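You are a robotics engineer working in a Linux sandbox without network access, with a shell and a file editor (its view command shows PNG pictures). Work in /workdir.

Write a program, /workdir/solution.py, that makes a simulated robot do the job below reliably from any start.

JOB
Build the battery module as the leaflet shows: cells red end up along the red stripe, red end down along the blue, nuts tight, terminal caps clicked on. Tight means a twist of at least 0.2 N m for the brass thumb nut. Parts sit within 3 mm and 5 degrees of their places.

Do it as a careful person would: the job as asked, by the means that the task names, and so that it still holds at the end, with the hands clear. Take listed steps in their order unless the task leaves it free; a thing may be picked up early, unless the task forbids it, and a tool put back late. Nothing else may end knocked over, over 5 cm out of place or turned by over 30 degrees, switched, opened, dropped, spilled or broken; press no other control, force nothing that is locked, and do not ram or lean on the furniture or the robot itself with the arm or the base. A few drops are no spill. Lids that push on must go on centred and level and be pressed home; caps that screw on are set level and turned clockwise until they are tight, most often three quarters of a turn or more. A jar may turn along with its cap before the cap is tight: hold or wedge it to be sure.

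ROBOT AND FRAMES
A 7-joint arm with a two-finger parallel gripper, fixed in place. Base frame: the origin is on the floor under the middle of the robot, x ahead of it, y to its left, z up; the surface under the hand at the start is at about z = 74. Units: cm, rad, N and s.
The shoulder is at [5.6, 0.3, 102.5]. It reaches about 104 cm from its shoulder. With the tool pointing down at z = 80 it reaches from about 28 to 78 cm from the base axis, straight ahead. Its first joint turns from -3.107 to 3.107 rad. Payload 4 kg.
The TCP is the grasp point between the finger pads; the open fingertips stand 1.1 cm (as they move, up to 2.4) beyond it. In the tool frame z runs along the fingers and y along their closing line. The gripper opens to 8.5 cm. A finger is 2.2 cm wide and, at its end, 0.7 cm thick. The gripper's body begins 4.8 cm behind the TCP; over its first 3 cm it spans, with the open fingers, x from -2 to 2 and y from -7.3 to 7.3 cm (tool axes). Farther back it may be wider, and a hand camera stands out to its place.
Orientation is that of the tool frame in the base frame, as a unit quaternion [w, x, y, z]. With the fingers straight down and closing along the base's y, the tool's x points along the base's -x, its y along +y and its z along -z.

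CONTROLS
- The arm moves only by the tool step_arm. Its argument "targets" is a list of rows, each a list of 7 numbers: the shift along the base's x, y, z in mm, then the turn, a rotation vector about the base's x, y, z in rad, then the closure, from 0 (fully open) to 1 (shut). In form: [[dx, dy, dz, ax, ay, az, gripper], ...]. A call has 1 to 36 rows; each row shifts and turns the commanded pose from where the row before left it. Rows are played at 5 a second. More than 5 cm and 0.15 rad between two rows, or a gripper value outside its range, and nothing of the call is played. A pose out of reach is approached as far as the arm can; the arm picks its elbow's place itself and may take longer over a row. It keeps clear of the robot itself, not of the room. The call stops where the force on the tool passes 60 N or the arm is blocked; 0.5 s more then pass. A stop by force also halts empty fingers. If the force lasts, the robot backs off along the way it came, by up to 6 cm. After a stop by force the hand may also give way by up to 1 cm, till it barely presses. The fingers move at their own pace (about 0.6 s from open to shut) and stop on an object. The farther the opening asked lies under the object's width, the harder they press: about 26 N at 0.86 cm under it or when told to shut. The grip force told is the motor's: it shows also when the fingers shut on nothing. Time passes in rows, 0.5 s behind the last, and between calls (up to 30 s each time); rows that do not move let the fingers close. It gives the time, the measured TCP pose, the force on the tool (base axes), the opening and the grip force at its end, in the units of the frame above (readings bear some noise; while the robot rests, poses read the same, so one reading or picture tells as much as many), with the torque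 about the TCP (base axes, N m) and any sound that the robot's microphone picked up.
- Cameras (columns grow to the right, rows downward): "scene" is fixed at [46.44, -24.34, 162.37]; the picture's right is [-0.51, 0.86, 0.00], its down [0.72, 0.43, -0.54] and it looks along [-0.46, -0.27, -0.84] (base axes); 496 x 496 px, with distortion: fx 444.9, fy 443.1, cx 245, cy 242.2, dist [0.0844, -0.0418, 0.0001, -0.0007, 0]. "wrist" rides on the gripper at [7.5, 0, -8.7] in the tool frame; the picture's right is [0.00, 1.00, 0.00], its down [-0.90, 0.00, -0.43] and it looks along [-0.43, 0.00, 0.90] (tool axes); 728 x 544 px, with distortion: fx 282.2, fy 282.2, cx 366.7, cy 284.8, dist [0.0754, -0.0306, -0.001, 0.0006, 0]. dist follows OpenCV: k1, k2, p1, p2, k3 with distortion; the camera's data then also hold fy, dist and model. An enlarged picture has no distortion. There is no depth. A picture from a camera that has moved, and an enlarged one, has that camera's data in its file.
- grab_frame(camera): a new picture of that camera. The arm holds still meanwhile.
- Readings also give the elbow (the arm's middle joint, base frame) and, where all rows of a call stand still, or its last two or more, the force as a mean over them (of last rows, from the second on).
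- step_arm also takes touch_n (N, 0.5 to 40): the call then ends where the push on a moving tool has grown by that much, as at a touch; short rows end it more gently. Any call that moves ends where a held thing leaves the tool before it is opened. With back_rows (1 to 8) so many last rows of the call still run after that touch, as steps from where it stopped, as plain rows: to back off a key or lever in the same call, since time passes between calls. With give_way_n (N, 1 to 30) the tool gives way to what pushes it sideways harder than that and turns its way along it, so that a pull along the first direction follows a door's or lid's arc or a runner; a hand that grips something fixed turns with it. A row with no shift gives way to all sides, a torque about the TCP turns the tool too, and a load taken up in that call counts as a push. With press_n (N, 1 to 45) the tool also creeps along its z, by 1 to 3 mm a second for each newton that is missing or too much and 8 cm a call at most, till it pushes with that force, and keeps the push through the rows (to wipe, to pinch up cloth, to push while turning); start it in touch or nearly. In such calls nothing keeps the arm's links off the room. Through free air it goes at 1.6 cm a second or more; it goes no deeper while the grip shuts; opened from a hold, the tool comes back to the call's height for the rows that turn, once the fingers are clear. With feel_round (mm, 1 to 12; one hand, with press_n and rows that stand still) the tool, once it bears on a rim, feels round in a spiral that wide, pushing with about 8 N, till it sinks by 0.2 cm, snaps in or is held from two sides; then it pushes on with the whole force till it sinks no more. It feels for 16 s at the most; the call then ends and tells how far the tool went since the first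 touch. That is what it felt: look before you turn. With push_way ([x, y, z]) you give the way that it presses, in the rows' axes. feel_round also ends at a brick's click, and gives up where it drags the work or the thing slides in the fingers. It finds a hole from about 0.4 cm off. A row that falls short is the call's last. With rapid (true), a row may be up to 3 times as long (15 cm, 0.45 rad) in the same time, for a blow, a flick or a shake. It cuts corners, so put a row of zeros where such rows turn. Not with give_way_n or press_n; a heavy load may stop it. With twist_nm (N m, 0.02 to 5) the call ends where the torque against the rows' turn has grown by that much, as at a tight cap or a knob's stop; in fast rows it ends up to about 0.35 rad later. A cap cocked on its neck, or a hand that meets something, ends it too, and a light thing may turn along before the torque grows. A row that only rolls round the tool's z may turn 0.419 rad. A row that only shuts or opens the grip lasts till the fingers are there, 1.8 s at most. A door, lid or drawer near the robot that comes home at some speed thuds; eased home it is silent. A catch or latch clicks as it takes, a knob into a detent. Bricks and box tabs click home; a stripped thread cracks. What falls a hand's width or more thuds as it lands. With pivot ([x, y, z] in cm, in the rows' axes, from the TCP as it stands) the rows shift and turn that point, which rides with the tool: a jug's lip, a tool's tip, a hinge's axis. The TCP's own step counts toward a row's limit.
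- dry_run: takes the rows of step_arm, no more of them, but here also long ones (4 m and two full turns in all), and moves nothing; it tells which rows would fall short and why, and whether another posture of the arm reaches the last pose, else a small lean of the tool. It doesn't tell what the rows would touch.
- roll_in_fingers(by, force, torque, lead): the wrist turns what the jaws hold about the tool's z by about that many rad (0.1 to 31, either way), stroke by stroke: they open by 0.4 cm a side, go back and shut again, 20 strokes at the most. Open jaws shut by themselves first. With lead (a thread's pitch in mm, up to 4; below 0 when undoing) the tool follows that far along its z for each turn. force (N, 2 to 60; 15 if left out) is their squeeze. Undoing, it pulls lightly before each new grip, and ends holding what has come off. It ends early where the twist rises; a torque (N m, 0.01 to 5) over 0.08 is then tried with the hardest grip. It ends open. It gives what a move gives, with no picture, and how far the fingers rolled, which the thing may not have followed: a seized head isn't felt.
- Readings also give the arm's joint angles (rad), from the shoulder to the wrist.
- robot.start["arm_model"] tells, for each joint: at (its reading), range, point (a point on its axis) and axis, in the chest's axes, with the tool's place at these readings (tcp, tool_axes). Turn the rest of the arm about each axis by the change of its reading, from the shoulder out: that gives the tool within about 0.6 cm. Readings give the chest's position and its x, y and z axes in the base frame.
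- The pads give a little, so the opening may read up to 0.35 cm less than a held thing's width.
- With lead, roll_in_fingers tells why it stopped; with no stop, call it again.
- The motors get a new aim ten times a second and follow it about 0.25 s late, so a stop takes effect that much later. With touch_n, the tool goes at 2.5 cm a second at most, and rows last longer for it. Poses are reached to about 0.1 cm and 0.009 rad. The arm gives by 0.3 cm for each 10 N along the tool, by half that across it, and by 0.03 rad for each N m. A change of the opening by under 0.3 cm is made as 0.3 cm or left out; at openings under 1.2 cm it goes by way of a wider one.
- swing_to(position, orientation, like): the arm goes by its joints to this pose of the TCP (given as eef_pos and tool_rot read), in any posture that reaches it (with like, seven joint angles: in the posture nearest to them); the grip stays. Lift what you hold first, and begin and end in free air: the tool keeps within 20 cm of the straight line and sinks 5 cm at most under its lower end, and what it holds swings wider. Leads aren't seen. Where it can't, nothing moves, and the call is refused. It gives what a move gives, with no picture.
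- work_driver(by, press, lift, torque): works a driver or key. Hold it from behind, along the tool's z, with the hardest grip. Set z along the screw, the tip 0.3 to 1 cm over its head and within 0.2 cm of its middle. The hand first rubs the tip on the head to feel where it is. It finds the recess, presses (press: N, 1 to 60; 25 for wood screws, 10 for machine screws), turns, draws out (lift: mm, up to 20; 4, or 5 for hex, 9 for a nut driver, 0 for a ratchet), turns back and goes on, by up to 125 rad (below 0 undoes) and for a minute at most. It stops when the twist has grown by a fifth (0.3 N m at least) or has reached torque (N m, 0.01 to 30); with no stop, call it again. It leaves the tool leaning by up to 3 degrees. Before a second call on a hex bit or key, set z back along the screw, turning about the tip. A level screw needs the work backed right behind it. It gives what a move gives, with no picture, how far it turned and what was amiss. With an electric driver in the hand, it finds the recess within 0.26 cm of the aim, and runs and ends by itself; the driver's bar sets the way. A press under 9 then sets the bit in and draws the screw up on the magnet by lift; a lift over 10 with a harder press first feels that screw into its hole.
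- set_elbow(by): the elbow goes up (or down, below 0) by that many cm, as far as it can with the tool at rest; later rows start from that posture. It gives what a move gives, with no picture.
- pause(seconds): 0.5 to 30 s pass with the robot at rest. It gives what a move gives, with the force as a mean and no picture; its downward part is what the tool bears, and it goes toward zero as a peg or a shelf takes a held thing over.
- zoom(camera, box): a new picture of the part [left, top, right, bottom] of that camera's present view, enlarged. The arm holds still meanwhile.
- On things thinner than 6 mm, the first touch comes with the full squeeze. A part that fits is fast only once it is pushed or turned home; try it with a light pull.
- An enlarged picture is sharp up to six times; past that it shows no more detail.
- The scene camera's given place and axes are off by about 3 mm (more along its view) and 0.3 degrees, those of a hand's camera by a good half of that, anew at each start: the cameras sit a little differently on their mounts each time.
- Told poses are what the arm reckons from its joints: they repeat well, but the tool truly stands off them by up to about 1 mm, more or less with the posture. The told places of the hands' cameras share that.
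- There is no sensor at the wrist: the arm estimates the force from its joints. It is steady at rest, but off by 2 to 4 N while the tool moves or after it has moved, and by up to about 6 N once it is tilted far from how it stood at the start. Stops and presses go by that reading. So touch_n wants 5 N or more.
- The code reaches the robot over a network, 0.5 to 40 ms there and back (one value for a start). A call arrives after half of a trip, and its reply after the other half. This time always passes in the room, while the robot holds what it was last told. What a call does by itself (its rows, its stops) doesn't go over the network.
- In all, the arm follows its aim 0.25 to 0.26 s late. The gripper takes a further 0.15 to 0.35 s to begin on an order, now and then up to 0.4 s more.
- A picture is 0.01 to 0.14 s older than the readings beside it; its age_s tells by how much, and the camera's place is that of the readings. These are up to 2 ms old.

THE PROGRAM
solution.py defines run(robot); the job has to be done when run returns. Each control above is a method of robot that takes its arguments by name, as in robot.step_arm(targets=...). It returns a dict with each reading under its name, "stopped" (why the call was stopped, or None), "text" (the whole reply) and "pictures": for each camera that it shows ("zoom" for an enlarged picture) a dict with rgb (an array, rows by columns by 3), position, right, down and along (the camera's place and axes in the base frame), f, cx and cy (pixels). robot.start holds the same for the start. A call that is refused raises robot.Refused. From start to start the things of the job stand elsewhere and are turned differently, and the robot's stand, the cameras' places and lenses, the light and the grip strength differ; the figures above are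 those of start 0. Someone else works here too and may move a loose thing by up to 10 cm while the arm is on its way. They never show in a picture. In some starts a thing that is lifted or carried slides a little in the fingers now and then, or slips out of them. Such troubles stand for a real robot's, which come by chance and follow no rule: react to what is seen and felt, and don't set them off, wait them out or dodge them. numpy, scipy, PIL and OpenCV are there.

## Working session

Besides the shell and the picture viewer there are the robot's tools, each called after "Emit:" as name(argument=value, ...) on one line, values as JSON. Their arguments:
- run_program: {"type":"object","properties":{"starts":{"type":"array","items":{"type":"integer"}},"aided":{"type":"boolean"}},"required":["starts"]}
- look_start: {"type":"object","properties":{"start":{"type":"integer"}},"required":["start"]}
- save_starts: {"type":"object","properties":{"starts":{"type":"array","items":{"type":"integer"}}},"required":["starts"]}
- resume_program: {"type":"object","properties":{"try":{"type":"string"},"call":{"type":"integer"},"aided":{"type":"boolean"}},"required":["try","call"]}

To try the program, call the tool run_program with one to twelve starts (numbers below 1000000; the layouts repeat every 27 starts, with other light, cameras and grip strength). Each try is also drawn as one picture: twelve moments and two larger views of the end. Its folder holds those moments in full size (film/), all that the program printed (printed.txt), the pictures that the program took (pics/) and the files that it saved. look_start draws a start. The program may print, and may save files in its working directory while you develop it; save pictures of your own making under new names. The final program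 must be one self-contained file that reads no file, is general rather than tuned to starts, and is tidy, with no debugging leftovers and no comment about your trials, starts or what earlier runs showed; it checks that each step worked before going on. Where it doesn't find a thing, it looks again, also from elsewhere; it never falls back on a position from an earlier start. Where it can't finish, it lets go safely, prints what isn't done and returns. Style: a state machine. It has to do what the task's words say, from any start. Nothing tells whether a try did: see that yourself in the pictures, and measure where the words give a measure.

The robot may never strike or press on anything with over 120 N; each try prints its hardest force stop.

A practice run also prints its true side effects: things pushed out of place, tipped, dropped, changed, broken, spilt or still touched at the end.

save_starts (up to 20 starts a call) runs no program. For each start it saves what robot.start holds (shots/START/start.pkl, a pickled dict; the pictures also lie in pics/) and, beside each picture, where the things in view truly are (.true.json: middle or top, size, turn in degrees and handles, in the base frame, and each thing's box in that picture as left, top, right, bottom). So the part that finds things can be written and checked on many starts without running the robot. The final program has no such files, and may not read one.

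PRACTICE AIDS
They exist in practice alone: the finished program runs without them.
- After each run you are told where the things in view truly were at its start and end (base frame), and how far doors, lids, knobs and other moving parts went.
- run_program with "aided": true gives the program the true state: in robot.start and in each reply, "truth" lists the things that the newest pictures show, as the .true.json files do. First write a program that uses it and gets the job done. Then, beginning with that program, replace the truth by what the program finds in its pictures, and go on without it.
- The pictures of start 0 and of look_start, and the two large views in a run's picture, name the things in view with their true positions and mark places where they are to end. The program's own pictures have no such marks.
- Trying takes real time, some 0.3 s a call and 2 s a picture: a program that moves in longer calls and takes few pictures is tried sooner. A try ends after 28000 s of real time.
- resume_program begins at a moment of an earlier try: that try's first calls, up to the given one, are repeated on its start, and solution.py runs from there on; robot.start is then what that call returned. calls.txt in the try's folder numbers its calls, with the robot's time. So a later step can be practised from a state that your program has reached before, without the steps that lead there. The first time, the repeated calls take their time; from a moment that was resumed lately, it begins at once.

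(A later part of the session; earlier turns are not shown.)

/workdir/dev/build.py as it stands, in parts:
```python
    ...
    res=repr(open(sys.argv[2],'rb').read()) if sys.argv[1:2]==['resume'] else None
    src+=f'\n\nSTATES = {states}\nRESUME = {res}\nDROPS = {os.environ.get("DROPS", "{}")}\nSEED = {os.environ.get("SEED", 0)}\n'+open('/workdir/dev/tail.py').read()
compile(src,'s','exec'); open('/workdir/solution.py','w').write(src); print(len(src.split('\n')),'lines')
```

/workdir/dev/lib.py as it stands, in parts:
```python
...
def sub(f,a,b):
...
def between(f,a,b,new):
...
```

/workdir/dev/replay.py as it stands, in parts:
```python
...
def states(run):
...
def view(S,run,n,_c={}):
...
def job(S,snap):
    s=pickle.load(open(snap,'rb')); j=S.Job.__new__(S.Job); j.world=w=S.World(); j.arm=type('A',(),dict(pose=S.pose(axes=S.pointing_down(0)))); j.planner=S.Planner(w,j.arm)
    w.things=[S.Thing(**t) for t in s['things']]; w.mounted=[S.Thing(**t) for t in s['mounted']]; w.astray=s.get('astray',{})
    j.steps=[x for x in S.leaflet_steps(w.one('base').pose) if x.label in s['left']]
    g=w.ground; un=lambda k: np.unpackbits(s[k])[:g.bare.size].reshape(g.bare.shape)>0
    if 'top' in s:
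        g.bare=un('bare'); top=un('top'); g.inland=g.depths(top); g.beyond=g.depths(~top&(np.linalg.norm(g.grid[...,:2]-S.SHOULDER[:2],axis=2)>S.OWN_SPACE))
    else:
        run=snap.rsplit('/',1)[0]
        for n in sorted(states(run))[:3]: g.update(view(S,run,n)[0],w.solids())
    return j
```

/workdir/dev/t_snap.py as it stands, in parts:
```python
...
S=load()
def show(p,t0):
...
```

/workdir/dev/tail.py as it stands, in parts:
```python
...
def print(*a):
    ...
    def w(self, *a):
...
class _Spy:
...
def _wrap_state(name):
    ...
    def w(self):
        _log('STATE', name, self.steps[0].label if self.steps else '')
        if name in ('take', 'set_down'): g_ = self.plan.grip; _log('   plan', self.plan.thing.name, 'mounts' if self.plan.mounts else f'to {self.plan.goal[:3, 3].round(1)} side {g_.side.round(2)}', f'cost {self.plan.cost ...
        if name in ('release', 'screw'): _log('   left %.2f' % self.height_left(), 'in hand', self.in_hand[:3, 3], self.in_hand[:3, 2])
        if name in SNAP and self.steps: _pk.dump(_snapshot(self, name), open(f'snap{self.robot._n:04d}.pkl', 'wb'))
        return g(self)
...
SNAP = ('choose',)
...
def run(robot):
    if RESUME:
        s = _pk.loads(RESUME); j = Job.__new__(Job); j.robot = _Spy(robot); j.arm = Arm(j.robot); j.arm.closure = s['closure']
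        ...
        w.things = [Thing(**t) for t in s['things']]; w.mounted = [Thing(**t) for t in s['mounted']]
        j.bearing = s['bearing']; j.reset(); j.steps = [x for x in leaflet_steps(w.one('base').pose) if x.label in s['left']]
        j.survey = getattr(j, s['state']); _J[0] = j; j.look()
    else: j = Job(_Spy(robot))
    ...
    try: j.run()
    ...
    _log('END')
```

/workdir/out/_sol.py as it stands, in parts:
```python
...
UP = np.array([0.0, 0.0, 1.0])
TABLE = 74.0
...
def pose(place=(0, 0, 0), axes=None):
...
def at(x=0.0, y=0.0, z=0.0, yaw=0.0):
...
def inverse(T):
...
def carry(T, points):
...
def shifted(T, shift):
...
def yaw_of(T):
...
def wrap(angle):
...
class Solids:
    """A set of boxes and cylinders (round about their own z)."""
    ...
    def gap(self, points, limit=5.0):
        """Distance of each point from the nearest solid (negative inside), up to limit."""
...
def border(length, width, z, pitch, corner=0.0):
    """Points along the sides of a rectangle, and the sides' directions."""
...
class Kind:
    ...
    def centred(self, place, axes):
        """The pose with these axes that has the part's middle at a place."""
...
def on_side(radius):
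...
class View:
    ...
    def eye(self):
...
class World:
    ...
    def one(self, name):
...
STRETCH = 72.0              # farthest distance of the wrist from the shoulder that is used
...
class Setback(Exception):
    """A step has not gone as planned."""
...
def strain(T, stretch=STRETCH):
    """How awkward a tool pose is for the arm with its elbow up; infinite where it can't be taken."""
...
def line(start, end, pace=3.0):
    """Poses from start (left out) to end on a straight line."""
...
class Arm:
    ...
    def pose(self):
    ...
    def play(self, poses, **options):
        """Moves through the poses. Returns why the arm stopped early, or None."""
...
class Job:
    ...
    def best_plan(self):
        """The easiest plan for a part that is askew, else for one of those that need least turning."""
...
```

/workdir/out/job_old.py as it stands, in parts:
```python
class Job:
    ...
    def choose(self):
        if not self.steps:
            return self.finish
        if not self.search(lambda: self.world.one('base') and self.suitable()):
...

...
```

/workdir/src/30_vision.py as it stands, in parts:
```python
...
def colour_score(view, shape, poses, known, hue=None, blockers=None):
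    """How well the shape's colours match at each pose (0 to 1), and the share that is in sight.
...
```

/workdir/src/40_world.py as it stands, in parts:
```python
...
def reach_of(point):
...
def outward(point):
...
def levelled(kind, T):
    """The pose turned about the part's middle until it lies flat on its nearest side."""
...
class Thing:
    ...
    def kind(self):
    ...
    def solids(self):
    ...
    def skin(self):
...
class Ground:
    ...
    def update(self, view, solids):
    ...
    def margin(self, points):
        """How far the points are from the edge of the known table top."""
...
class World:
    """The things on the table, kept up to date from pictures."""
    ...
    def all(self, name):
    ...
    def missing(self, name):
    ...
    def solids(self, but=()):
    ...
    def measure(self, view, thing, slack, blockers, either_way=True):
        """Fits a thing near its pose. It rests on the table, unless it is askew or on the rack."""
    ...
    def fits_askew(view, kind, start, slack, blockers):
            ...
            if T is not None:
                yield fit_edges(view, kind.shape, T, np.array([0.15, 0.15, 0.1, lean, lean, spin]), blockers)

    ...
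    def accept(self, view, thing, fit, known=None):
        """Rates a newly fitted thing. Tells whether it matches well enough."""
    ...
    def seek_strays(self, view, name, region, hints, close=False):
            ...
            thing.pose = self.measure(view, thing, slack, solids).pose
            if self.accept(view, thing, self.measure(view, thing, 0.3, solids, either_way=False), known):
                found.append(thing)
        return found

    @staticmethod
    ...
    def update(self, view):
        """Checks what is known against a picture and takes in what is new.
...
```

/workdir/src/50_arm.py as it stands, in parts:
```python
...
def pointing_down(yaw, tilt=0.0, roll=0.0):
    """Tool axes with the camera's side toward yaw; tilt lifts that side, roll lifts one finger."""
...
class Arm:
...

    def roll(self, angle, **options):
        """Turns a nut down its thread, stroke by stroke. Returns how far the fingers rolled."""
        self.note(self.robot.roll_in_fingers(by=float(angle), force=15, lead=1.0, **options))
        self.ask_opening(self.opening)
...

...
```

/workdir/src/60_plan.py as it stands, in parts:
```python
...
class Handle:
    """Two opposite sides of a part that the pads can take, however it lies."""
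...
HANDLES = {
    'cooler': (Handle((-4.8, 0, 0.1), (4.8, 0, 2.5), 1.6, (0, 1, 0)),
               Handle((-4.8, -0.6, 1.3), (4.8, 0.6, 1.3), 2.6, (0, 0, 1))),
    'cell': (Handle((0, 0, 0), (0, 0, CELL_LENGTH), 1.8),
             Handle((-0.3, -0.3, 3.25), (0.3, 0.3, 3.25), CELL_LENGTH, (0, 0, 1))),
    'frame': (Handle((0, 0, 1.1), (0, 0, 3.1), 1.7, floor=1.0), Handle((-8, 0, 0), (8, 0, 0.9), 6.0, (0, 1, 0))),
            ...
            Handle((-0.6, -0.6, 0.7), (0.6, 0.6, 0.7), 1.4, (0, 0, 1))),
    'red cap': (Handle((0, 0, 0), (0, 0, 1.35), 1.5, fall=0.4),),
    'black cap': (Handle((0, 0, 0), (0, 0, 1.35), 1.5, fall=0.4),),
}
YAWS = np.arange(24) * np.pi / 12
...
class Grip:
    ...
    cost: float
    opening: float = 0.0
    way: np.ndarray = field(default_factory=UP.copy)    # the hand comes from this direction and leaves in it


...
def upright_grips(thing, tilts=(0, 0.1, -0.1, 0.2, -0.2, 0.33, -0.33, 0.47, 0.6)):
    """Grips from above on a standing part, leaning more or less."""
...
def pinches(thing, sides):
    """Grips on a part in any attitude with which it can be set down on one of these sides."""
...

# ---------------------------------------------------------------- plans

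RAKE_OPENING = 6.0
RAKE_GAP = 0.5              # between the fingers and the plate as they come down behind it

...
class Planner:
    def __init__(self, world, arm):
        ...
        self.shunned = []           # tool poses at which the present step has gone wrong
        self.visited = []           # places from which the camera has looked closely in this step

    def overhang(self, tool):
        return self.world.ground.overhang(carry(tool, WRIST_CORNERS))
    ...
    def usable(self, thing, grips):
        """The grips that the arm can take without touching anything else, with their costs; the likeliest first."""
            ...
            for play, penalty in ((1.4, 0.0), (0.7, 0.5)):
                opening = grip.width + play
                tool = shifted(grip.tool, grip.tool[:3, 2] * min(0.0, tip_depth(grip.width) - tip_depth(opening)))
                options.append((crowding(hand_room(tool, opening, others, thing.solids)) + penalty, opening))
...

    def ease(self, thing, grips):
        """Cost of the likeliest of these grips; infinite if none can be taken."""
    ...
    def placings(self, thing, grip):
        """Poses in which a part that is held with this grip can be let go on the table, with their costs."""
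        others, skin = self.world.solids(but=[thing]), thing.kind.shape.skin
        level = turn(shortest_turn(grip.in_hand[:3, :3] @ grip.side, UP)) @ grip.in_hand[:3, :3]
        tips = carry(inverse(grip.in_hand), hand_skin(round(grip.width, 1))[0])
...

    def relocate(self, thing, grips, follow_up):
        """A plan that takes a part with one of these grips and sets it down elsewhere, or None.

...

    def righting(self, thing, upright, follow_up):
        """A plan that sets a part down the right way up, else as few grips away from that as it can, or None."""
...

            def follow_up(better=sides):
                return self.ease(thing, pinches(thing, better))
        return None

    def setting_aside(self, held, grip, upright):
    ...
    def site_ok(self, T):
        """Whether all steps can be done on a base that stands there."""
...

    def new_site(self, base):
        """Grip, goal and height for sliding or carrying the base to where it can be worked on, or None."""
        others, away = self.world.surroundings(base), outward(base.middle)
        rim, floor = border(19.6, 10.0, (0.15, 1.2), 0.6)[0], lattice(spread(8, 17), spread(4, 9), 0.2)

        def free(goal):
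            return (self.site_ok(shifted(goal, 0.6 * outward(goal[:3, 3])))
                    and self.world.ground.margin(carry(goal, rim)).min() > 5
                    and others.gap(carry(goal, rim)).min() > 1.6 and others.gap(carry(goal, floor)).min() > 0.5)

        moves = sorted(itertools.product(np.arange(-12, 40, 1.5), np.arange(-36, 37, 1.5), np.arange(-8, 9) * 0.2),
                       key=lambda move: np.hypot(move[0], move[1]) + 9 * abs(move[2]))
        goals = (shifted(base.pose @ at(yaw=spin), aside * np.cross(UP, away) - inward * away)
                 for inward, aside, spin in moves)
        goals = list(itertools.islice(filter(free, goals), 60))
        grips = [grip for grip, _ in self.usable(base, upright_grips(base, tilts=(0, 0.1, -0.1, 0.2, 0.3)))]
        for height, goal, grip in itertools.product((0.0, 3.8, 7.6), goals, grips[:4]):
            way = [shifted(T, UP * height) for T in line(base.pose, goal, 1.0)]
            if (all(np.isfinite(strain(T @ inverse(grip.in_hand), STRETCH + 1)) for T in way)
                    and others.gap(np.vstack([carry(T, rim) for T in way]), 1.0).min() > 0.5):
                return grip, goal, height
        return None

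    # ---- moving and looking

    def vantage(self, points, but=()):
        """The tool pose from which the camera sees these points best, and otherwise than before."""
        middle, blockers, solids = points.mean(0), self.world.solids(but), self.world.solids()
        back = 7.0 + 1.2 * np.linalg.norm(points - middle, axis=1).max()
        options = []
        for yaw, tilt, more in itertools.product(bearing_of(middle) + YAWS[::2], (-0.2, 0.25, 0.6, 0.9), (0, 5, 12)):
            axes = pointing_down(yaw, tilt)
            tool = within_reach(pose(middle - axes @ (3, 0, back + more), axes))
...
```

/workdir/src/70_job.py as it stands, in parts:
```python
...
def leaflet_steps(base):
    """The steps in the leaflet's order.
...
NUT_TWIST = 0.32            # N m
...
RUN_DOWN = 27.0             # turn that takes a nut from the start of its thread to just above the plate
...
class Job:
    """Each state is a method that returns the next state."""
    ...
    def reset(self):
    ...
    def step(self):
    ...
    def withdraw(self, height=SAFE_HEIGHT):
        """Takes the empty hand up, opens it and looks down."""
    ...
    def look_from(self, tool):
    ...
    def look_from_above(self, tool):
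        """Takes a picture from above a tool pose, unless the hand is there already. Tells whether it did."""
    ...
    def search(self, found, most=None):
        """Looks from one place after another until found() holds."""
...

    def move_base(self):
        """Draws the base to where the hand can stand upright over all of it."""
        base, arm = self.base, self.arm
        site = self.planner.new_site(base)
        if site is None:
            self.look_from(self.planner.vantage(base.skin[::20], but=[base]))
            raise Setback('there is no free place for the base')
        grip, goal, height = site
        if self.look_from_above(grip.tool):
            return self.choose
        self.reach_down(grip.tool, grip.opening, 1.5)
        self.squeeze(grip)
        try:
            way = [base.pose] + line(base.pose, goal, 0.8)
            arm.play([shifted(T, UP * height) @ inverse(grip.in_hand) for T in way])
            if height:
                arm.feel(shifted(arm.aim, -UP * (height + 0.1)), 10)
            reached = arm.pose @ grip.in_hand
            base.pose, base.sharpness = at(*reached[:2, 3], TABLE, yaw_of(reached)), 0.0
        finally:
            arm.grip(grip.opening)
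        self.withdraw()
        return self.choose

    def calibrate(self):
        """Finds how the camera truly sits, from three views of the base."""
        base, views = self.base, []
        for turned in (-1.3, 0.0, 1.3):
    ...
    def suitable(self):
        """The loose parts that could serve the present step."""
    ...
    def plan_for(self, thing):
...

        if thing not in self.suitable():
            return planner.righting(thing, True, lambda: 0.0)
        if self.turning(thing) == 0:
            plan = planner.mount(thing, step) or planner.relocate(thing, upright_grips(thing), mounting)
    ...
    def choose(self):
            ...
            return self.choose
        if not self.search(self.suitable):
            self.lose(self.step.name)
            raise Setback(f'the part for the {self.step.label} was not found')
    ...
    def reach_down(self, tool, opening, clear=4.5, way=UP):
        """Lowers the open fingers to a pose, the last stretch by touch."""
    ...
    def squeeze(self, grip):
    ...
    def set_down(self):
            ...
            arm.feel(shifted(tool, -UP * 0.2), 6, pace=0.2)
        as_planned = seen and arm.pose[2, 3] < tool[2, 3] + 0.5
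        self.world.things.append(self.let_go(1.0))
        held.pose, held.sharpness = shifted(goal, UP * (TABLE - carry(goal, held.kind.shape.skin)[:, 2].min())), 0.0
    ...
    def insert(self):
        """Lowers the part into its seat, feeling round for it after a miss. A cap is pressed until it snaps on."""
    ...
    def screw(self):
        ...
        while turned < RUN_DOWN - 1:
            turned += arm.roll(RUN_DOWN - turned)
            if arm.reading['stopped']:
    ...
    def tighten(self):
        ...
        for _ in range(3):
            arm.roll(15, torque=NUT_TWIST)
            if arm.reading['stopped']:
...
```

```bash
cd /workdir && sed -i 's/np.array(\[0.15, 0.15, 0.1, lean, lean, spin\])/np.array([0.15, 0.15, 0.03, lean, lean, spin])/' src/40_world.py && MASK=1 K=2 python dev/t_pin.py 017_start34 'black cap' 503 530 552 557 569 574 584 611;  K=1 python dev/t_pin.py 017_start34 'red cap' 430 >/dev/null; MASK=1 K=0 python dev/t_pin.py 017_start34 'black cap' 552 557 574 584 > /dev/null
```

```text
503 4.8s 41 cands; was [ 57.9 -12.7  76. ]
     * True [ 57.77 -12.83  75.91] z [ 1.   -0.05 -0.06] askew True merit 2.03 sup 0.74
       True [ 57.78 -12.81  75.94] z [ 1.   -0.05 -0.06] askew True merit 2.02 sup 0.73
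530 5.2s 44 cands; was [ 58.4 -12.7  77.7]
     * True [ 57.8  -12.79  75.89] z [ 1.   -0.   -0.08] askew True merit 1.98 sup 0.72
       True [ 57.8  -12.79  75.86] z [ 1.    0.   -0.04] askew True merit 1.97 sup 0.68
552 3.5s 40 cands; was [ 58.  -12.3  76.5]
       False [ 58.17 -12.8   75.9 ] z [1.   0.02 0.  ] askew True merit 1.60 sup 0.84
       False [ 58.24 -12.74  75.92] z [-0.99 -0.15 -0.  ] askew True merit 1.46 sup 0.74
557 2.6s 40 cands; was [ 57.4 -19.2  80.2]
       False [ 58.06 -14.08  77.44] z [-0.67 -0.74 -0.03] askew True merit 1.48 sup 0.52
       False [ 57.98 -13.95  75.91] z [-0.02 -0.    1.  ] askew True merit 1.44 sup 0.43
569 0.6s 17 cands; was [ 58.9 -16.3  78. ]
       False [ 62.85 -12.46  84.83] z [ 0.6  -0.8   0.01] askew True merit 0.93 sup 0.44
       False [ 58.89 -16.33  77.99] z [-0.18  0.54  0.82] askew True merit 0.00 sup 0.00
574 3.0s 40 cands; was [ 61.9 -19.2  77.5]
     * True [ 62.33 -19.65  77.86] z [ 0.27 -0.81 -0.51] askew True merit 1.57 sup 0.72
       False [ 59.24 -17.32  77.24] z [-1.   -0.01 -0.07] askew True merit 1.48 sup 0.47
584 3.0s 40 cands; was [ 62.9 -19.7  78.9]
     * True [ 59.32 -17.78  77.4 ] z [-1.   -0.02 -0.01] askew True merit 1.55 sup 0.48
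       True [ 59.02 -16.75  75.88] z [-0.96 -0.27  0.01] askew True merit 1.53 sup 0.45
611 5.4s 40 cands; was [ 58.2 -12.   76.4]
     * True [ 58.2  -12.78  75.93] z [-1.  -0.1  0. ] askew True merit 1.96 sup 0.71
       True [ 58.21 -12.77  75.93] z [-1.  -0.1 -0. ] askew True merit 1.96 sup 0.71
```

View /workdir/out/m.png

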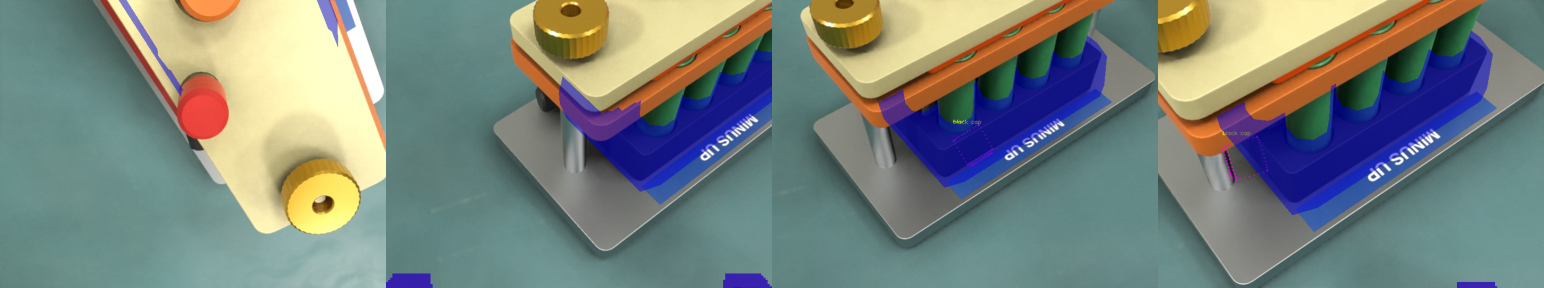

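```bash
cd /workdir && cat > out/e.py <<'E'
import sys; sys.path.insert(0,'dev')
from lib import *
sub('40_world.py',"""            if self.accept(view, thing, self.measure(view, thing, 0.3, solids, either_way=False), known):
                found.append(thing)
        return found
""","""            if self.accept(view, thing, self.measure(view, thing, 0.3, solids, either_way=False), known):
                found.append(thing)
        return [thing for thing in found if colour_score(view, thing.kind.shape, thing.pose, known)[1] > 0.3]
""")
sub('60_plan.py',"""    'red cap': (Handle((0, 0, 0), (0, 0, 1.35), 1.5, fall=0.4),),
    'black cap': (Handle((0, 0, 0), (0, 0, 1.35), 1.5, fall=0.4),),
""","""    **dict.fromkeys(('red cap', 'black cap'), (Handle((0, 0, 0), (0, 0, 1.35), 1.5, fall=0.4),
                                               Handle((-0.4, -0.4, 0.75), (0.4, 0.4, 0.75), 1.5, (0, 0, 1), fall=0.2))),
""")
sub('60_plan.py',"""    opening: float = 0.0
    way:""","""    spare: float = 0.0      # how much wider than that the part is before the fingers turn it straight
    opening: float = 0.0
    way:""")
sub('60_plan.py',"opening = grip.width + play\n","opening = grip.width + grip.spare + play\n")
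sub('60_plan.py',"""

# ---------------------------------------------------------------- plans
""","""

def last_resorts(thing):
    \"\"\"Grips that set a part down as it lies. Those on a round part may be skew: the fingers then turn it straight.\"\"\"
    grips = pinches(thing, [-levelled(thing.kind, thing.pose)[2, :3]])
    for grip, angle in itertools.product(grips, [0.0] if thing.kind.span else (0.0, 0.35, -0.35, 0.7, -0.7)):
        pivot = pose(carry(thing.pose, grip.centre))
        tool = pivot @ at(yaw=angle) @ inverse(pivot) @ grip.tool
        beside, across, _ = carry(inverse(tool), thing.skin).T
        spare = np.ptp(across[np.abs(beside) < 1.3]) - grip.width if angle else 0.0
        yield replace(grip, tool=tool, spare=max(spare, 0.0), cost=grip.cost + 3 * abs(angle))


# ---------------------------------------------------------------- plans
""")
sub('60_plan.py',"""                return self.ease(thing, pinches(thing, better))
        return None
""","""                return self.ease(thing, pinches(thing, better))
        return self.relocate(thing, list(last_resorts(thing)), lambda: 0.0) if thing.askew else None
""")
between('60_plan.py','    def new_site(self, base):','    # ---- moving and looking','''    def new_site(self, base):
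        """Grip and goal for sliding the base to where it can be worked on, and the parts in its way; or None.

        It is too heavy to be lifted at arm's length.
        """
        world, away = self.world, outward(base.middle)
        stands = sum((thing.solids for thing in world.things if thing.name in ('tray', 'rack')), Solids())
        loose = [thing for thing in world.things
                 if thing.name in HANDLES and thing.name not in ('frame', 'clamp') and stands.gap(thing.skin).min() > 0]
        fixed, rim = world.solids(but=[base] + loose), border(19.6, 10.0, (0.15, 1.2), 0.6)[0]
        moves = sorted(itertools.product(np.arange(-12, 30), np.arange(-30, 31), np.arange(-10, 11) * 0.15),
                       key=lambda move: np.hypot(move[0], move[1]) + 9 * abs(move[2]))
        goals = (shifted(base.pose @ at(yaw=spin), aside * np.cross(UP, away) - inward * away)
                 for inward, aside, spin in moves)
        goals = (goal for goal in goals if self.site_ok(shifted(goal, 0.6 * outward(goal[:3, 3])))
                 and world.ground.margin(carry(goal, rim)).min() > 5 and fixed.gap(carry(goal, rim)).min() > 1.6)
        grips = [grip for grip, _ in self.usable(base, upright_grips(base, tilts=(0, 0.1, -0.1, 0.2, 0.3)))]
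        options = []
        for rank, goal in enumerate(itertools.islice(goals, 600)):
            way = line(base.pose, goal, 1.0)
            grip = next((grip for grip in grips[:6]
                         if all(np.isfinite(strain(T @ inverse(grip.in_hand), STRETCH + 1)) for T in way)), None)
            if grip and fixed.gap(np.vstack([carry(T, rim) for T in way]), 1.0).min() > 0.5:
                track = Solids(np.array(way) @ base.kind.shape.solids.poses[0], [(9.8, 5.0, 0.6)] * len(way), [0] * len(way))
                track.halves[-1] += 1.0
                blockers = [thing for thing in loose if track.gap(thing.skin).min() < 0.5]
                options.append((len(blockers) + rank / 600, grip, goal, track, blockers))
                if not blockers:
                    break
        return min(options, key=lambda option: option[0])[1:] if options else None

''')
between('70_job.py','    def move_base(self):','    def calibrate(self):','''    def move_base(self):
        """Slides the base to where the hand can stand upright over all of it. Parts in its way are moved first."""
        base, arm = self.base, self.arm
        site = self.planner.new_site(base)
        if site is None:
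            self.look_from(self.planner.vantage(base.skin[::20], but=[base]))
            raise Setback('there is no free place for the base')
        grip, goal, self.planner.track, blockers = site
        if blockers:
            self.plan = next(filter(None, map(self.plan_for, blockers)), None)
            if self.plan is None:
                raise Setback('the way of the base cannot be cleared')
            return self.approach
        if self.look_from_above(grip.tool):
            return self.choose
        self.reach_down(grip.tool, grip.opening, 1.5)
        self.squeeze(grip)
        try:
            arm.play([T @ inverse(grip.in_hand) for T in line(base.pose, goal, 0.8)])
            reached = arm.pose @ grip.in_hand
            base.pose, base.sharpness = at(*reached[:2, 3], TABLE, yaw_of(reached)), 0.0
        finally:
            arm.grip(grip.opening)
        self.withdraw()
        return self.choose

''')
E
python out/e.py; grep -n "self.steps\b" src/70_job.py; cat dev/t_chain.py; cat dev/t_snap.py; cat dev/mock.py
```

```text
79:        self.steps = None
101:        return self.steps[0]
239:        self.steps = leaflet_steps(base.pose)
307:        if self.steps == []:
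311:        if self.steps is None:
629:                self.steps.insert(0, replace(step, label='nut', tightens=False))
631:        self.steps.pop(0)
669:        print('Not done: ' + (', '.join(step.label for step in self.steps) if self.steps else 'the whole module'))
import sys; sys.path.insert(0,'/workdir/dev')
from t_snap import *
def lay(t,R,xy):
    t.pose=S.pose((0,0,0),R); t.pose[:3,3]=np.r_[xy-t.middle[:2],74-t.skin[:,2].min()]
X=lambda a:S.about_x(a)[:3,:3]; Y=lambda a:S.about_y(a)[:3,:3]
cases=[('nut',X(np.pi)),('nut',X(np.pi/2)),('nut',X(.35)),('red cap',X(np.pi)),('red cap',X(np.pi/2)),('cooler',X(np.pi/2)),('bar',X(1.85)),('bar',X(np.pi)@Y(.3)),('frame',X(np.pi)@Y(.28)),('frame',X(np.pi-.7)),('clamp',X(np.pi))]
for name,R in cases:
    if sys.argv[1:] and name not in sys.argv[1:]: continue
    j=replay.job(S,'/workdir/runs/013_start12/snap0016.pkl'); w=j.world
    j.steps=[s for s in j.steps if s.name==name and not s.copper]; t=w.one(name); w.things=[x for x in w.things if x.name!=name or x is t]
    lay(t,S.turn(S.UP*.7)@R,np.array([45.,38.])); t.askew=True; print(name,R[2])
    for k in range(4):
        t0=time.time(); p=j.best_plan(); show(p,t0)
        if p is None or p.mounts: break
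        t.pose=S.shifted(p.goal,S.UP*(74-S.carry(p.goal,t.kind.shape.skin)[:,2].min())); t.askew=p.goal[2,2]<.98
        if .1<p.goal[2,2]<.5: lay(t,np.eye(3),t.middle[:2]); t.askew=False
import sys; sys.path.insert(0,'/workdir/dev')
from lib import *; import replay
np.set_printoptions(precision=2,suppress=True,linewidth=200)
S=load()
def show(p,t0):
    if p is None: print('  NO PLAN %.1fs'%(time.time()-t0)); return
    g=p.grip; print('  plan',p.thing.name,p.thing.middle,'mounts' if p.mounts else f'to {p.goal[:3,3]} side {g.side}',f'cost {p.cost:.2f} w {g.width} open {g.opening:.1f} z',g.tool[:3,2],'way',g.way,'c',g.centre,'%.1fs'%(time.time()-t0))
if __name__=='__main__':
    j=replay.job(S,'/workdir/runs/013_start12/snap0357.pkl'); w=j.world; n=w.one('nut'); b=w.one('base')
    print(S.carry(S.inverse(b.pose),n.middle))
    for z,flip in (((-.29,.15,.945),0),((0,0,1),0),((-.29,.15,.945),1)):
        R=S.turn(S.shortest_turn(S.UP,z))@(S.about_x(np.pi)[:3,:3] if flip else np.eye(3)); n.pose=S.pose(np.array([62.6,6.46,76.2])-R@(0,0,.94),R); n.askew=True
        print(S.carry(S.inverse(b.pose),n.middle),w.solids(but=[n]).gap(n.skin).min()); t=time.time(); show(j.best_plan(),t)
    j=replay.job(S,'/workdir/runs/013_start34/snap0283.pkl'); w=j.world
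    print([(t.name,t.middle,t.pose[:3,2]) for t in w.things if t.name in('cell','nut')])
    t=time.time(); p=j.best_plan(); show(p,t)
    t=time.time(); j.make_room(); show(j.plan,t)
"""logic-only mock: exact motion, perception patched"""
import sys,os; sys.path.insert(0,'/workdir/dev')
from lib import *
import subprocess; subprocess.run(['python','/workdir/dev/build.py'],stdout=subprocess.DEVNULL)
os.makedirs('/tmp/mock',exist_ok=True); os.chdir('/tmp/mock'); sys.path.insert(0,'/workdir')
import solution as S
from scipy.spatial.transform import Rotation as Rot
s=sys.argv[1]
L=pickle.load(open(f'/workdir/runs/008_start{s}/log.pkl','rb'))
class R:
    class Refused(Exception): pass
    def __init__(r):
        r.start=pickle.load(open(f'/workdir/shots/{s}/start.pkl','rb')); r._n=0; r.t=0; r.w=8.52
        w,x,y,z=r.start['tool_rot']; r.T=S.pose(r.start['eef_pos'],Rot.from_quat([x,y,z,w]).as_matrix()); r.k=0; r.rows=0
    def read(r,stop=None,text=''):
        r._n+=1; q=Rot.from_matrix(r.T[:3,:3]).as_quat()
        return dict(time_s=round(r.t,1),eef_pos=r.T[:3,3].round(2).tolist(),tool_rot=[q[3],*q[:3]],ft_force=[0,0,0],moment=[0,0,0],grip_width=r.w,finger_force=0,stopped=stop,text=text,**{'joint angles':[0]*7})
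    def step_arm(r,targets,**k):
        assert 1<=len(targets)<=36
        for row in targets:
            assert np.linalg.norm(row[:3])<=50 and np.linalg.norm(row[3:6])<=.15 and 0<=row[6]<=1,row
            r.T=S.pose(r.T[:3,3]+np.array(row[:3])/10,S.turn(row[3:6])@r.T[:3,:3]); r.t+=.2
            if not np.isfinite(S.strain(r.T,73)) and r._n>2: print('  unreachable',r._n,S.arm_coordinates(r.T).round(2))
        j=S._J[0]; w=8.52*(1-targets[-1][6]); r.t+=.5
        g=j.plan.grip.width if j.plan else 6.2
        r.w=round(max(w,g-.1) if abs(w-(g-1))<.01 else w,2)
        return r.read(text='heard: snap' if k.get('touch_n',0)>20 else '')
    def swing_to(r,position,orientation,like):
        w,x,y,z=orientation; r.T=S.pose(position,Rot.from_quat([x,y,z,w]).as_matrix()); return r.read()
    def set_elbow(r,by): return r.read()
    def pause(r,seconds): return r.read()
    def roll_in_fingers(r,**k):
        r.w=3.8; return r.read('the twist rose' if 'torque' in k else None,'fingers rolled: 14.0\n torque asked')
    def grab_frame(r,camera): 
        r._n+=1; return dict(pictures={camera:L[1]['pic']})
    def zoom(r,camera,box):
        assert 0<=box[0]<box[2]<=728 and 0<=box[1]<box[3]<=544,box
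        r._n+=1; return dict(pictures={'zoom':L[2]['pic']})
def update(W,view):
    if not W.things and not W.mounted:
        for i in (1,3): S._update(W,S.View(L[i]['pic'],hand=hand(S,L[i])))
        S._fit_edges=lambda view,shape,start,*a,**k:S.Fit(start,.9,.9)
S._QUIET[0]=1; S.World.update=update; S.World.confirm0=S.World.confirm
S.World.confirm=lambda W,v,t: True if S._J[0].world.things and S._fit_edges.__name__=='<lambda>' else W.confirm0(v,t)
S.calibrate=lambda v,f:(np.eye(4),f[0].pose)
r=R(); t=time.time(); S.run(r); print(s,'calls',r._n,'sim',round(r.t),'cpu',round(time.time()-t))
```

```bash
cd /workdir && cat > out/e.py <<'E'
import sys; sys.path.insert(0,'dev')
from lib import *
J='70_job.py'; P='60_plan.py'
sub(J,"        self.steps = None\n","        self.steps = leaflet_steps(np.eye(4))\n        self.ready = False          # the base stands well and the camera is calibrated\n")
sub(J,"        self.steps = leaflet_steps(base.pose)\n","        self.steps, self.ready, self.planner.track = leaflet_steps(base.pose), True, Solids()\n")
sub(J,"""        if self.steps == []:
            return self.finish""","""        if not self.steps:
            return self.finish""")
sub(J,"""        if self.steps is None:
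            return self.calibrate if self.planner.site_ok(self.base.pose) else self.move_base
""","")
sub(J,"""        if not self.search(self.suitable):
""","""        if not self.ready:
            return self.calibrate if self.planner.site_ok(self.base.pose) else self.move_base
        if not self.search(self.suitable):
""")
sub(J,"print('Not done: ' + (', '.join(step.label for step in self.steps) if self.steps else 'the whole module'))","print('Not done: ' + ', '.join(step.label for step in self.steps))")
sub(J,"""        if thing not in self.suitable():
            return planner.righting(thing, True, lambda: 0.0)
""","""        if not self.ready or thing not in self.suitable():
            standing = not thing.askew and abs(thing.pose[2, 2]) > 0.9
            return (standing and planner.relocate(thing, upright_grips(thing))) or planner.righting(thing, True)
""")
sub(J,"""        as_planned = seen and arm.pose[2, 3] < tool[2, 3] + 0.5
""","""        as_planned = seen and arm.pose[2, 3] < tool[2, 3] + 0.5 and not held.askew and not self.misses
""")
sub(P,"    def relocate(self, thing, grips, follow_up):","    def relocate(self, thing, grips, follow_up=lambda: 0.0):")
sub(P,"    def righting(self, thing, upright, follow_up):","    def righting(self, thing, upright, follow_up=lambda: 0.0):")
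sub(P,"list(last_resorts(thing)), lambda: 0.0)","list(last_resorts(thing)))")
sub(P,"""        others, skin = self.world.solids(but=[thing]), thing.kind.shape.skin
""","""        others, skin = self.world.solids(but=[thing]) + self.track, thing.kind.shape.skin
""")
sub(P,"""        self.visited = []           # places from which the camera has looked closely in this step
""","""        self.visited = []           # places from which the camera has looked closely in this step
        self.track = Solids()       # the room that is kept free for sliding the base
""")
sub('50_arm.py',"""    def roll(self, angle, **options):""","""    def roll(self, angle, force, **options):""")
sub('50_arm.py',"force=15, lead","force=force, lead")
sub(J,"arm.roll(RUN_DOWN - turned)","arm.roll(RUN_DOWN - turned, force=15)")
sub(J,"arm.roll(15, torque=NUT_TWIST)","arm.roll(15, force=30, torque=NUT_TWIST)")
sub('/workdir/dev/tail.py',"if name in SNAP and self.steps:","if name in SNAP and self.steps and self.ready:")
sub('/workdir/dev/tail.py',"j.bearing = s['bearing']; j.reset();","j.bearing = s['bearing']; j.reset(); j.ready = True;")
sub('/workdir/dev/replay.py',"    j.steps=[x for x in","    j.ready=True; j.steps=[x for x in")
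E
python out/e.py
cat > dev/t_site.py <<'E'
"""site planning on the first pictures of runs"""
import sys; sys.path.insert(0,'/workdir/dev')
from t_snap import *
for run in sys.argv[1:]:
    run='/workdir/runs/'+run; st=sorted(replay.states(run)); w=S.World()
    for n in st[:2]: w.update(replay.view(S,run,n)[0])
    j=S.Job.__new__(S.Job); j.world=w; j.arm=type('A',(),dict(pose=S.pose(axes=S.pointing_down(0)))); j.planner=p=S.Planner(w,j.arm); j.reset()
    b=w.one('base'); print(run[-11:],'R %.1f'%S.reach_of(b.middle),'ok',p.site_ok(b.pose),{n:w.missing(n) for n in S.KINDS if w.missing(n)})
    for k in range(5):
        if p.site_ok(b.pose): break
        t=time.time(); s=p.new_site(b)
        if s is None: print('  NO SITE',time.time()-t); break
        g,goal,p.track,bl=s; print('  goal',goal[:3,3]-b.pose[:3,3],'spin %.2f'%S.wrap(S.yaw_of(goal)-S.yaw_of(b.pose)),[(x.name,x.middle) for x in bl],'%.1fs'%(time.time()-t))
        if not bl: break
        t=time.time(); pl=next(filter(None,map(j.plan_for,bl)),None); show(pl,t)
        if not pl: break
        pl.thing.pose=pl.goal
E
python dev/t_site.py 017_start13 017_start29 017_start12 017_start34 013_start{1,4,5,6,8,11,27,30} 012_start{9,10}
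```

```text
017_start13 R 73.2 ok False {}
  goal [-9.11  3.75  0.  ] spin -0.90 [('red cap', array([ 41.94, -47.58,  74.68])), ('black cap', array([ 38.  , -50.67,  74.68]))] 4.9s
  plan red cap [ 41.94 -47.58  74.68] to [ 38. -27.  74.] side [-0. -0. -1.] cost 5.47 w 1.5 open 2.9 z [ 0. -0. -1.] way [0. 0. 1.] c [0.  0.  0.9] 0.1s
  goal [-9.11  3.75  0.  ] spin -0.90 [('black cap', array([ 38.  , -50.67,  74.68]))] 5.0s
  plan black cap [ 38.   -50.67  74.68] to [ 13. -59.  74.] side [-0. -0. -1.] cost 5.39 w 1.5 open 2.9 z [ 0.  0. -1.] way [0. 0. 1.] c [0.  0.  0.9] 0.1s
  goal [-9.11  3.75  0.  ] spin -0.90 [] 1.2s
017_start29 R 71.3 ok False {}
  goal [-3.89  5.82  0.  ] spin 0.60 [] 0.6s
017_start12 R 62.6 ok True {'cooler': 1}
017_start34 R 61.0 ok True {'cell': 1}
/013_start1 R 57.2 ok True {}
/013_start4 R 64.6 ok True {'rack': 1}
/013_start5 R 61.7 ok True {}
/013_start6 R 67.1 ok False {}
  goal [-1.4   1.43  0.  ] spin 0.00 [] 0.2s
/013_start8 R 48.9 ok True {}
013_start11 R 65.2 ok True {}
013_start27 R 67.4 ok False {}
  goal [3.04 1.94 0.  ] spin 0.15 [] 0.2s
013_start30 R 63.3 ok True {'cell': 2}
/012_start9 R 62.7 ok True {}
012_start10 R 71.6 ok False {}
  goal [-3.75  5.91  0.  ] spin -0.45 [] 0.4s
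```

```bash
cd /workdir && cat > out/e.py <<'E'
import sys; sys.path.insert(0,'dev')
from lib import *
sub('60_plan.py',"""        loose = [thing for thing in world.things
                 if thing.name in HANDLES and thing.name not in ('frame', 'clamp') and stands.gap(thing.skin).min() > 0]
""","""        loose = [thing for thing in world.things if thing.name in HANDLES and stands.gap(thing.skin).min() > 0.5]
""")
E
python out/e.py; cat >> dev/t_snap.py <<'E'
    j=replay.job(S,sorted(glob.glob('/workdir/runs/017_start34/snap05*.pkl'))[1]); w=j.world; n=w.one('black cap'); b=w.one('base')
    for xy in ((6.2,-3.95),(2,-3.95),(0,4.0),(6.7,-1.5),(6.7,1.6),(8.8,-2)):
      for yaw in (0,.8,1.57,None):
        n.pose=b.pose@n.kind.centred(np.r_[xy,1.95],(S.at(yaw=yaw)@S.on_side(0) if yaw is not None else np.eye(4))[:3,:3]); n.askew=True; n.sure=True
        print(xy,yaw,end=''); t=time.time(); show(j.best_plan(),t)
E
python dev/t_snap.py
```

```text
[6.5  4.39 0.9 ]
[6.22 4.08 2.17] -0.1789148839599341
  plan nut [62.61  6.45 76.17] to [47. 33. 74.] side [-0. -0. -1.] cost 13.70 w 2.6 open 4.0 z [ 0.51 -0.26 -0.82] way [-0.51  0.26  0.82] c [0.   0.   1.05] 4.4s
[6.23 4.09 2.16] -0.11250810983183523
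  plan nut [62.6   6.46 76.17] to [49. 38. 74.] side [-0. -0. -1.] cost 11.38 w 2.6 open 4.0 z [ 0.3   0.08 -0.95] way [-0.3  -0.08  0.95] c [0.   0.   0.95] 6.0s
[6.24 4.09 2.23] -0.15392943807016346
  plan nut [62.59  6.47 76.23] to [47.  33.  75.4] side [-0. -0.  1.] cost 12.03 w 2.6 open 4.1 z [ 0.3   0.07 -0.95] way [-0.3  -0.07  0.95] c [0.  0.  0.8] 14.7s
[('cell', array([49.51, -0.23, 74.9 ]), array([-0.19, -0.98,  0.  ])), ('nut', array([ 50.78, -17.69,  74.9 ]), array([0., 0., 1.])), ('nut', array([51.97, -2.7 , 74.9 ]), array([ 0., -0.,  1.]))]
  plan cell [49.51 -0.23 74.9 ] to [51. 26. 74.] side [-0. -0. -1.] cost 10.96 w 1.8 open 3.2 z [ 0.11  0.56 -0.82] way [0. 0. 1.] c [0.  0.  1.7] 2.2s
  plan nut [51.97 -2.7  74.9 ] to [ 41. -27.  74.] side [-0. -0. -1.] cost 5.49 w 2.6 open 4.0 z [-0.  0. -1.] way [0. 0. 1.] c [0.  0.  0.9] 0.2s
(6.2, -3.95) 0  plan black cap [ 58.09 -12.9   75.95] to [53.58 -2.63 74.75] side [0.95 0.31 0.  ] cost 13.71 w 1.5 open 2.9 z [ 0.1  -0.29 -0.95] way [-0.1   0.29  0.95] c [-0.16 -0.03  0.75] 2.0s
(6.2, -3.95) 0.8  plan black cap [ 58.09 -12.9   75.95] to [48.78 -3.64 74.71] side [1. 0. 0.] cost 11.35 w 1.5 open 3.4 z [ 0.13 -0.28 -0.95] way [-0.13  0.28  0.95] c [-0.16 -0.03  0.75] 8.5s
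(6.2, -3.95) 1.57  plan black cap [ 58.09 -12.9   75.95] to [43.77 -9.17 74.71] side [1. 0. 0.] cost 14.50 w 1.5 open 2.9 z [ 0.1  -0.29 -0.95] way [-0.1   0.29  0.95] c [0.   0.   0.43] 2.8s
(6.2, -3.95) None  plan black cap [ 58.09 -12.9   75.95] to [48. -4. 74.] side [-0. -0. -1.] cost 10.26 w 1.5 open 2.9 z [ 0.12 -0.28 -0.95] way [-0.12  0.28  0.95] c [0.   0.   1.01] 6.6s
(2, -3.95) 0  plan black cap [ 62.07 -11.56  75.95] to [51.58 -2.63 74.75] side [0.95 0.31 0.  ] cost 13.71 w 1.5 open 2.9 z [ 0.1  -0.29 -0.95] way [-0.1   0.29  0.95] c [-0.16 -0.03  0.75] 2.3s
(2, -3.95) 0.8  NO PLAN 12.0s
(2, -3.95) 1.57  plan black cap [ 62.07 -11.56  75.95] to [43.77 -9.17 74.71] side [1. 0. 0.] cost 14.51 w 1.5 open 2.9 z [ 0.1  -0.29 -0.95] way [-0.1   0.29  0.95] c [0.   0.   0.43] 3.5s
(2, -3.95) None  plan black cap [ 62.07 -11.56  75.95] to [51. -2. 74.] side [-0. -0. -1.] cost 11.49 w 1.5 open 2.9 z [ 0.12 -0.28 -0.95] way [-0.12  0.28  0.95] c [0.   0.   1.01] 6.8s
(0, 4.0) 0  plan black cap [ 66.5  -18.46  75.95] to [ 47.75 -24.59  74.75] side [ 0.95 -0.31  0.  ] cost 13.50 w 1.5 open 2.9 z [-0.1   0.29 -0.95] way [ 0.1  -0.29  0.95] c [-0.16  0.03  0.75] 3.0s
(0, 4.0) 0.8  plan black cap [ 66.5  -18.46  75.95] to [ 47.75 -24.59  74.71] side [1. 0. 0.] cost 12.39 w 1.5 open 3.4 z [-0.13  0.28 -0.95] way [ 0.13 -0.28  0.95] c [-0.16  0.03  0.75] 11.7s
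(0, 4.0) 1.57  plan black cap [ 66.5  -18.46  75.95] to [ 46.8  -24.17  74.71] side [ 1.  0. -0.] cost 14.19 w 1.5 open 2.9 z [-0.1   0.29 -0.95] way [ 0.1  -0.29  0.95] c [0.   0.   0.92] 2.4s
(0, 4.0) None  plan black cap [ 66.5  -18.46  75.95] to [ 47. -25.  74.] side [-0. -0. -1.] cost 11.11 w 1.5 open 2.9 z [-0.12  0.28 -0.95] way [ 0.12 -0.28  0.95] c [0.   0.   1.01] 6.8s
(6.7, -1.5) 0  NO PLAN 9.6s
(6.7, -1.5) 0.8  NO PLAN 11.0s
(6.7, -1.5) 1.57  NO PLAN 9.9s
(6.7, -1.5) None  NO PLAN 34.1s
(6.7, 1.6) 0  NO PLAN 9.4s
(6.7, 1.6) 0.8  NO PLAN 11.7s
(6.7, 1.6) 1.57  NO PLAN 10.2s
(6.7, 1.6) None  NO PLAN 33.3s
(8.8, -2) 0  plan black cap [ 56.25 -15.58  75.95] to [ 47.2  -25.83  74.75] side [0.71 0.71 0.  ] cost 15.20 w 1.5 open 2.9 z [ 0.23 -0.67 -0.71] way [-0.23  0.67  0.71] c [-0.15 -0.15  0.75] 1.9s
(8.8, -2) 0.8  plan black cap [ 56.25 -15.58  75.95] to [ 45.86 -18.94  74.71] side [1. 0. 0.] cost 13.64 w 1.5 open 2.7 z [ 0.29 -0.64 -0.71] way [-0.29  0.64  0.71] c [-0.12 -0.12  0.75] 10.8s
(8.8, -2) 1.57  plan black cap [ 56.25 -15.58  75.95] to [ 44.94 -18.14  74.71] side [1. 0. 0.] cost 16.77 w 1.5 open 2.9 z [ 0.23 -0.67 -0.71] way [-0.23  0.67  0.71] c [0.   0.   0.39] 2.6s
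(8.8, -2) None  plan black cap [ 56.25 -15.58  75.95] to [ 47. -25.  74.] side [-0. -0. -1.] cost 12.81 w 1.5 open 2.9 z [ 0.27 -0.65 -0.71] way [-0.27  0.65  0.71] c [0.   0.   1.01] 6.4s
```

```bash
cd /workdir && python dev/t_chain.py
```

```text
nut [ 0.  0. -1.]
  plan nut [45.  38.  74.5] to [47.39 37.27 75.4 ] side [-0.26  0.97  0.  ] cost 13.33 w 2.6 open 4.0 z [ 0.35 -0.74 -0.57] way [0. 0. 1.] c [0.   0.   0.85] 0.8s
  plan nut [46.96 38.07 75.27] to [47.   43.   74.18] side [-0. -0. -1.] cost 10.26 w 2.6 open 4.0 z [ 0.27 -0.51 -0.82] way [0. 0. 1.] c [0.  0.  0.9] 0.7s
  plan nut [47.   43.   74.91] mounts cost 0.75 w 2.6 open 4.0 z [ 0. -0. -1.] way [0. 0. 1.] c [0.  0.  0.9] 0.1s
nut [0. 1. 0.]
  plan nut [45.   38.   75.25] to [47.   43.   74.18] side [-0. -0. -1.] cost 10.23 w 2.6 open 4.0 z [-0.37  0.44 -0.82] way [0. 0. 1.] c [0.  0.  0.9] 0.8s
  plan nut [47.   43.   74.91] mounts cost 0.75 w 2.6 open 4.0 z [-0. -0. -1.] way [0. 0. 1.] c [0.  0.  0.9] 0.1s
nut [0.   0.34 0.94]
  plan nut [45.   38.   75.14] to [47. 33. 74.] side [-0. -0. -1.] cost 7.69 w 2.6 open 4.0 z [-0.2   0.24 -0.95] way [0. 0. 1.] c [0.  0.  0.9] 0.9s
  plan nut [47.   33.   74.91] mounts cost 0.74 w 2.6 open 4.0 z [ 0. -0. -1.] way [0. 0. 1.] c [0.  0.  0.9] 0.1s
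red cap [ 0.  0. -1.]
  plan red cap [45.   38.   74.83] to [46.6  38.76 75.09] side [ 0.26 -0.97  0.  ] cost 14.73 w 1.5 open 2.9 z [-0.3   0.64 -0.71] way [0. 0. 1.] c [0.   0.   0.39] 0.7s
  plan red cap [46.91 38.16 74.75] to [47.   38.   74.34] side [-0. -0. -1.] cost 10.76 w 1.5 open 2.9 z [-0.38  0.72 -0.57] way [0. 0. 1.] c [0.   0.   0.96] 0.7s
  plan red cap [47.   38.   74.67] mounts cost 0.50 w 1.5 open 2.9 z [ 0. -0. -1.] way [0. 0. 1.] c [0.  0.  0.9] 0.1s
red cap [0. 1. 0.]
  plan red cap [45.   38.   74.71] to [47.   43.   74.34] side [-0. -0. -1.] cost 11.17 w 1.5 open 2.9 z [-0.37  0.44 -0.82] way [0. 0. 1.] c [0.   0.   1.06] 0.8s
  plan red cap [47.   43.   74.67] mounts cost 0.50 w 1.5 open 2.9 z [-0. -0. -1.] way [0. 0. 1.] c [0.  0.  0.9] 0.1s
cooler [0. 1. 0.]
  plan cooler [45.  38.  74.8] to [47.66 43.26 74.8 ] side [ 0. -1.  0.] cost 9.19 w 2.6 open 4.0 z [ 0. -0. -1.] way [0. 0. 1.] c [0.  0.  1.3] 1.0s
  plan cooler [48.  42.  74.8] to [49.26 42.34 79.2 ] side [1. 0. 0.] cost 13.19 w 2.6 open 4.0 z [ 0.55  0.15 -0.82] way [0. 0. 1.] c [-0.03  0.19  1.3 ] 0.4s
  plan cooler [48.  42.  79.2] to [44. 50. 74.] side [-0. -0. -1.] cost 10.62 w 1.6 open 3.0 z [ 0.55  0.15 -0.82] way [0. 0. 1.] c [-3.92  0.    1.69] 0.4s
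  plan cooler [44.  50.  75.3] mounts cost 1.19 w 1.6 open 3.0 z [ 0. -0. -1.] way [0. 0. 1.] c [0.  0.  1.6] 0.0s
bar [ 0.    0.96 -0.28]
  plan bar [45.   38.   74.92] to [38.37 53.85 76.5 ] side [0. 0. 1.] cost 19.22 w 1.2 open 2.6 z [ 0.37 -0.44 -0.82] way [0. 0. 1.] c [2.6 0.  0.9] 0.8s
  plan bar [38.37 53.85 76.35] to [46.42 45.64 79.6 ] side [ 0.97  0.   -0.26] cost 18.84 w 1.55 open 3.0 z [ 0.8   0.19 -0.57] way [0. 0. 1.] c [-4.08  0.    0.15] 0.4s
  plan bar [46.31 45.73 74.15] mounts cost 0.95 w 1.2 open 2.6 z [-0.  0. -1.] way [0. 0. 1.] c [2.6 0.  1.1] 0.1s
bar [ 0.3   0.   -0.96]
  plan bar [45.   38.   75.86] to [47.85 42.15 79.6 ] side [-0.97  0.   -0.26] cost 12.82 w 1.55 open 3.0 z [-0.44 -0.37 -0.82] way [0. 0. 1.] c [-2.83  0.    0.14] 0.3s
  plan bar [47.95 42.05 74.15] mounts cost 0.94 w 1.2 open 2.6 z [-0.  0. -1.] way [0. 0. 1.] c [2.6 0.  1.1] 0.1s
frame [ 0.28  0.   -0.96]
  plan frame [45.   38.   76.86] to [44.  51.  77.1] side [0. 0. 1.] cost 11.79 w 6.0 open 7.4 z [ 0. -0. -1.] way [0. 0. 1.] c [0.67 0.   0.45] 2.1s
  plan frame [44.   51.   76.65] to [46.58 47.37 82.5 ] side [-0.97  0.   -0.26] cost 13.44 w 6.0 open 7.4 z [-0.66  0.49 -0.57] way [0. 0. 1.] c [6.22 0.   0.43] 0.6s
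  plan frame [46.91 47.08 74.45] mounts cost 0.67 w 1.7 open 3.1 z [ 0. -0. -1.] way [0. 0. 1.] c [0.  0.  2.2] 0.1s
frame [ 0.    0.64 -0.76]
  plan frame [45.   38.   76.55] to [46.  46.  77.1] side [0. 0. 1.] cost 12.58 w 1.7 open 3.1 z [ 0.37 -0.44 -0.82] way [0. 0. 1.] c [0.   0.   1.85] 1.8s
  plan frame [46.   46.   76.65] to [47.61 41.4  82.5 ] side [-0.97  0.   -0.26] cost 12.67 w 6.0 open 7.4 z [-0.27  0.77 -0.57] way [0. 0. 1.] c [7.06 0.   0.43] 0.7s
  plan frame [47.91 41.09 74.45] mounts cost 0.68 w 1.7 open 3.1 z [ 0. -0. -1.] way [0. 0. 1.] c [0.  0.  2.2] 0.1s
clamp [ 0.  0. -1.]
  plan clamp [45.  38.  74.4] to [47.  41.  74.8] side [0. 0. 1.] cost 11.19 w 5.4 open 6.8 z [ 0. -0. -1.] way [0. 0. 1.] c [0.7 0.  0.3] 0.4s
  plan clamp [47.  41.  74.4] to [47.73 42.27 82.5 ] side [-0.97  0.   -0.26] cost 13.25 w 5.4 open 6.8 z [-0.71  0.41 -0.57] way [0. 0. 1.] c [-0.71  0.    0.22] 0.3s
  plan clamp [48.  42.  74.4] mounts cost 0.58 w 5.4 open 6.8 z [ 0. -0. -1.] way [0. 0. 1.] c [0.   0.   0.45] 0.0s
```

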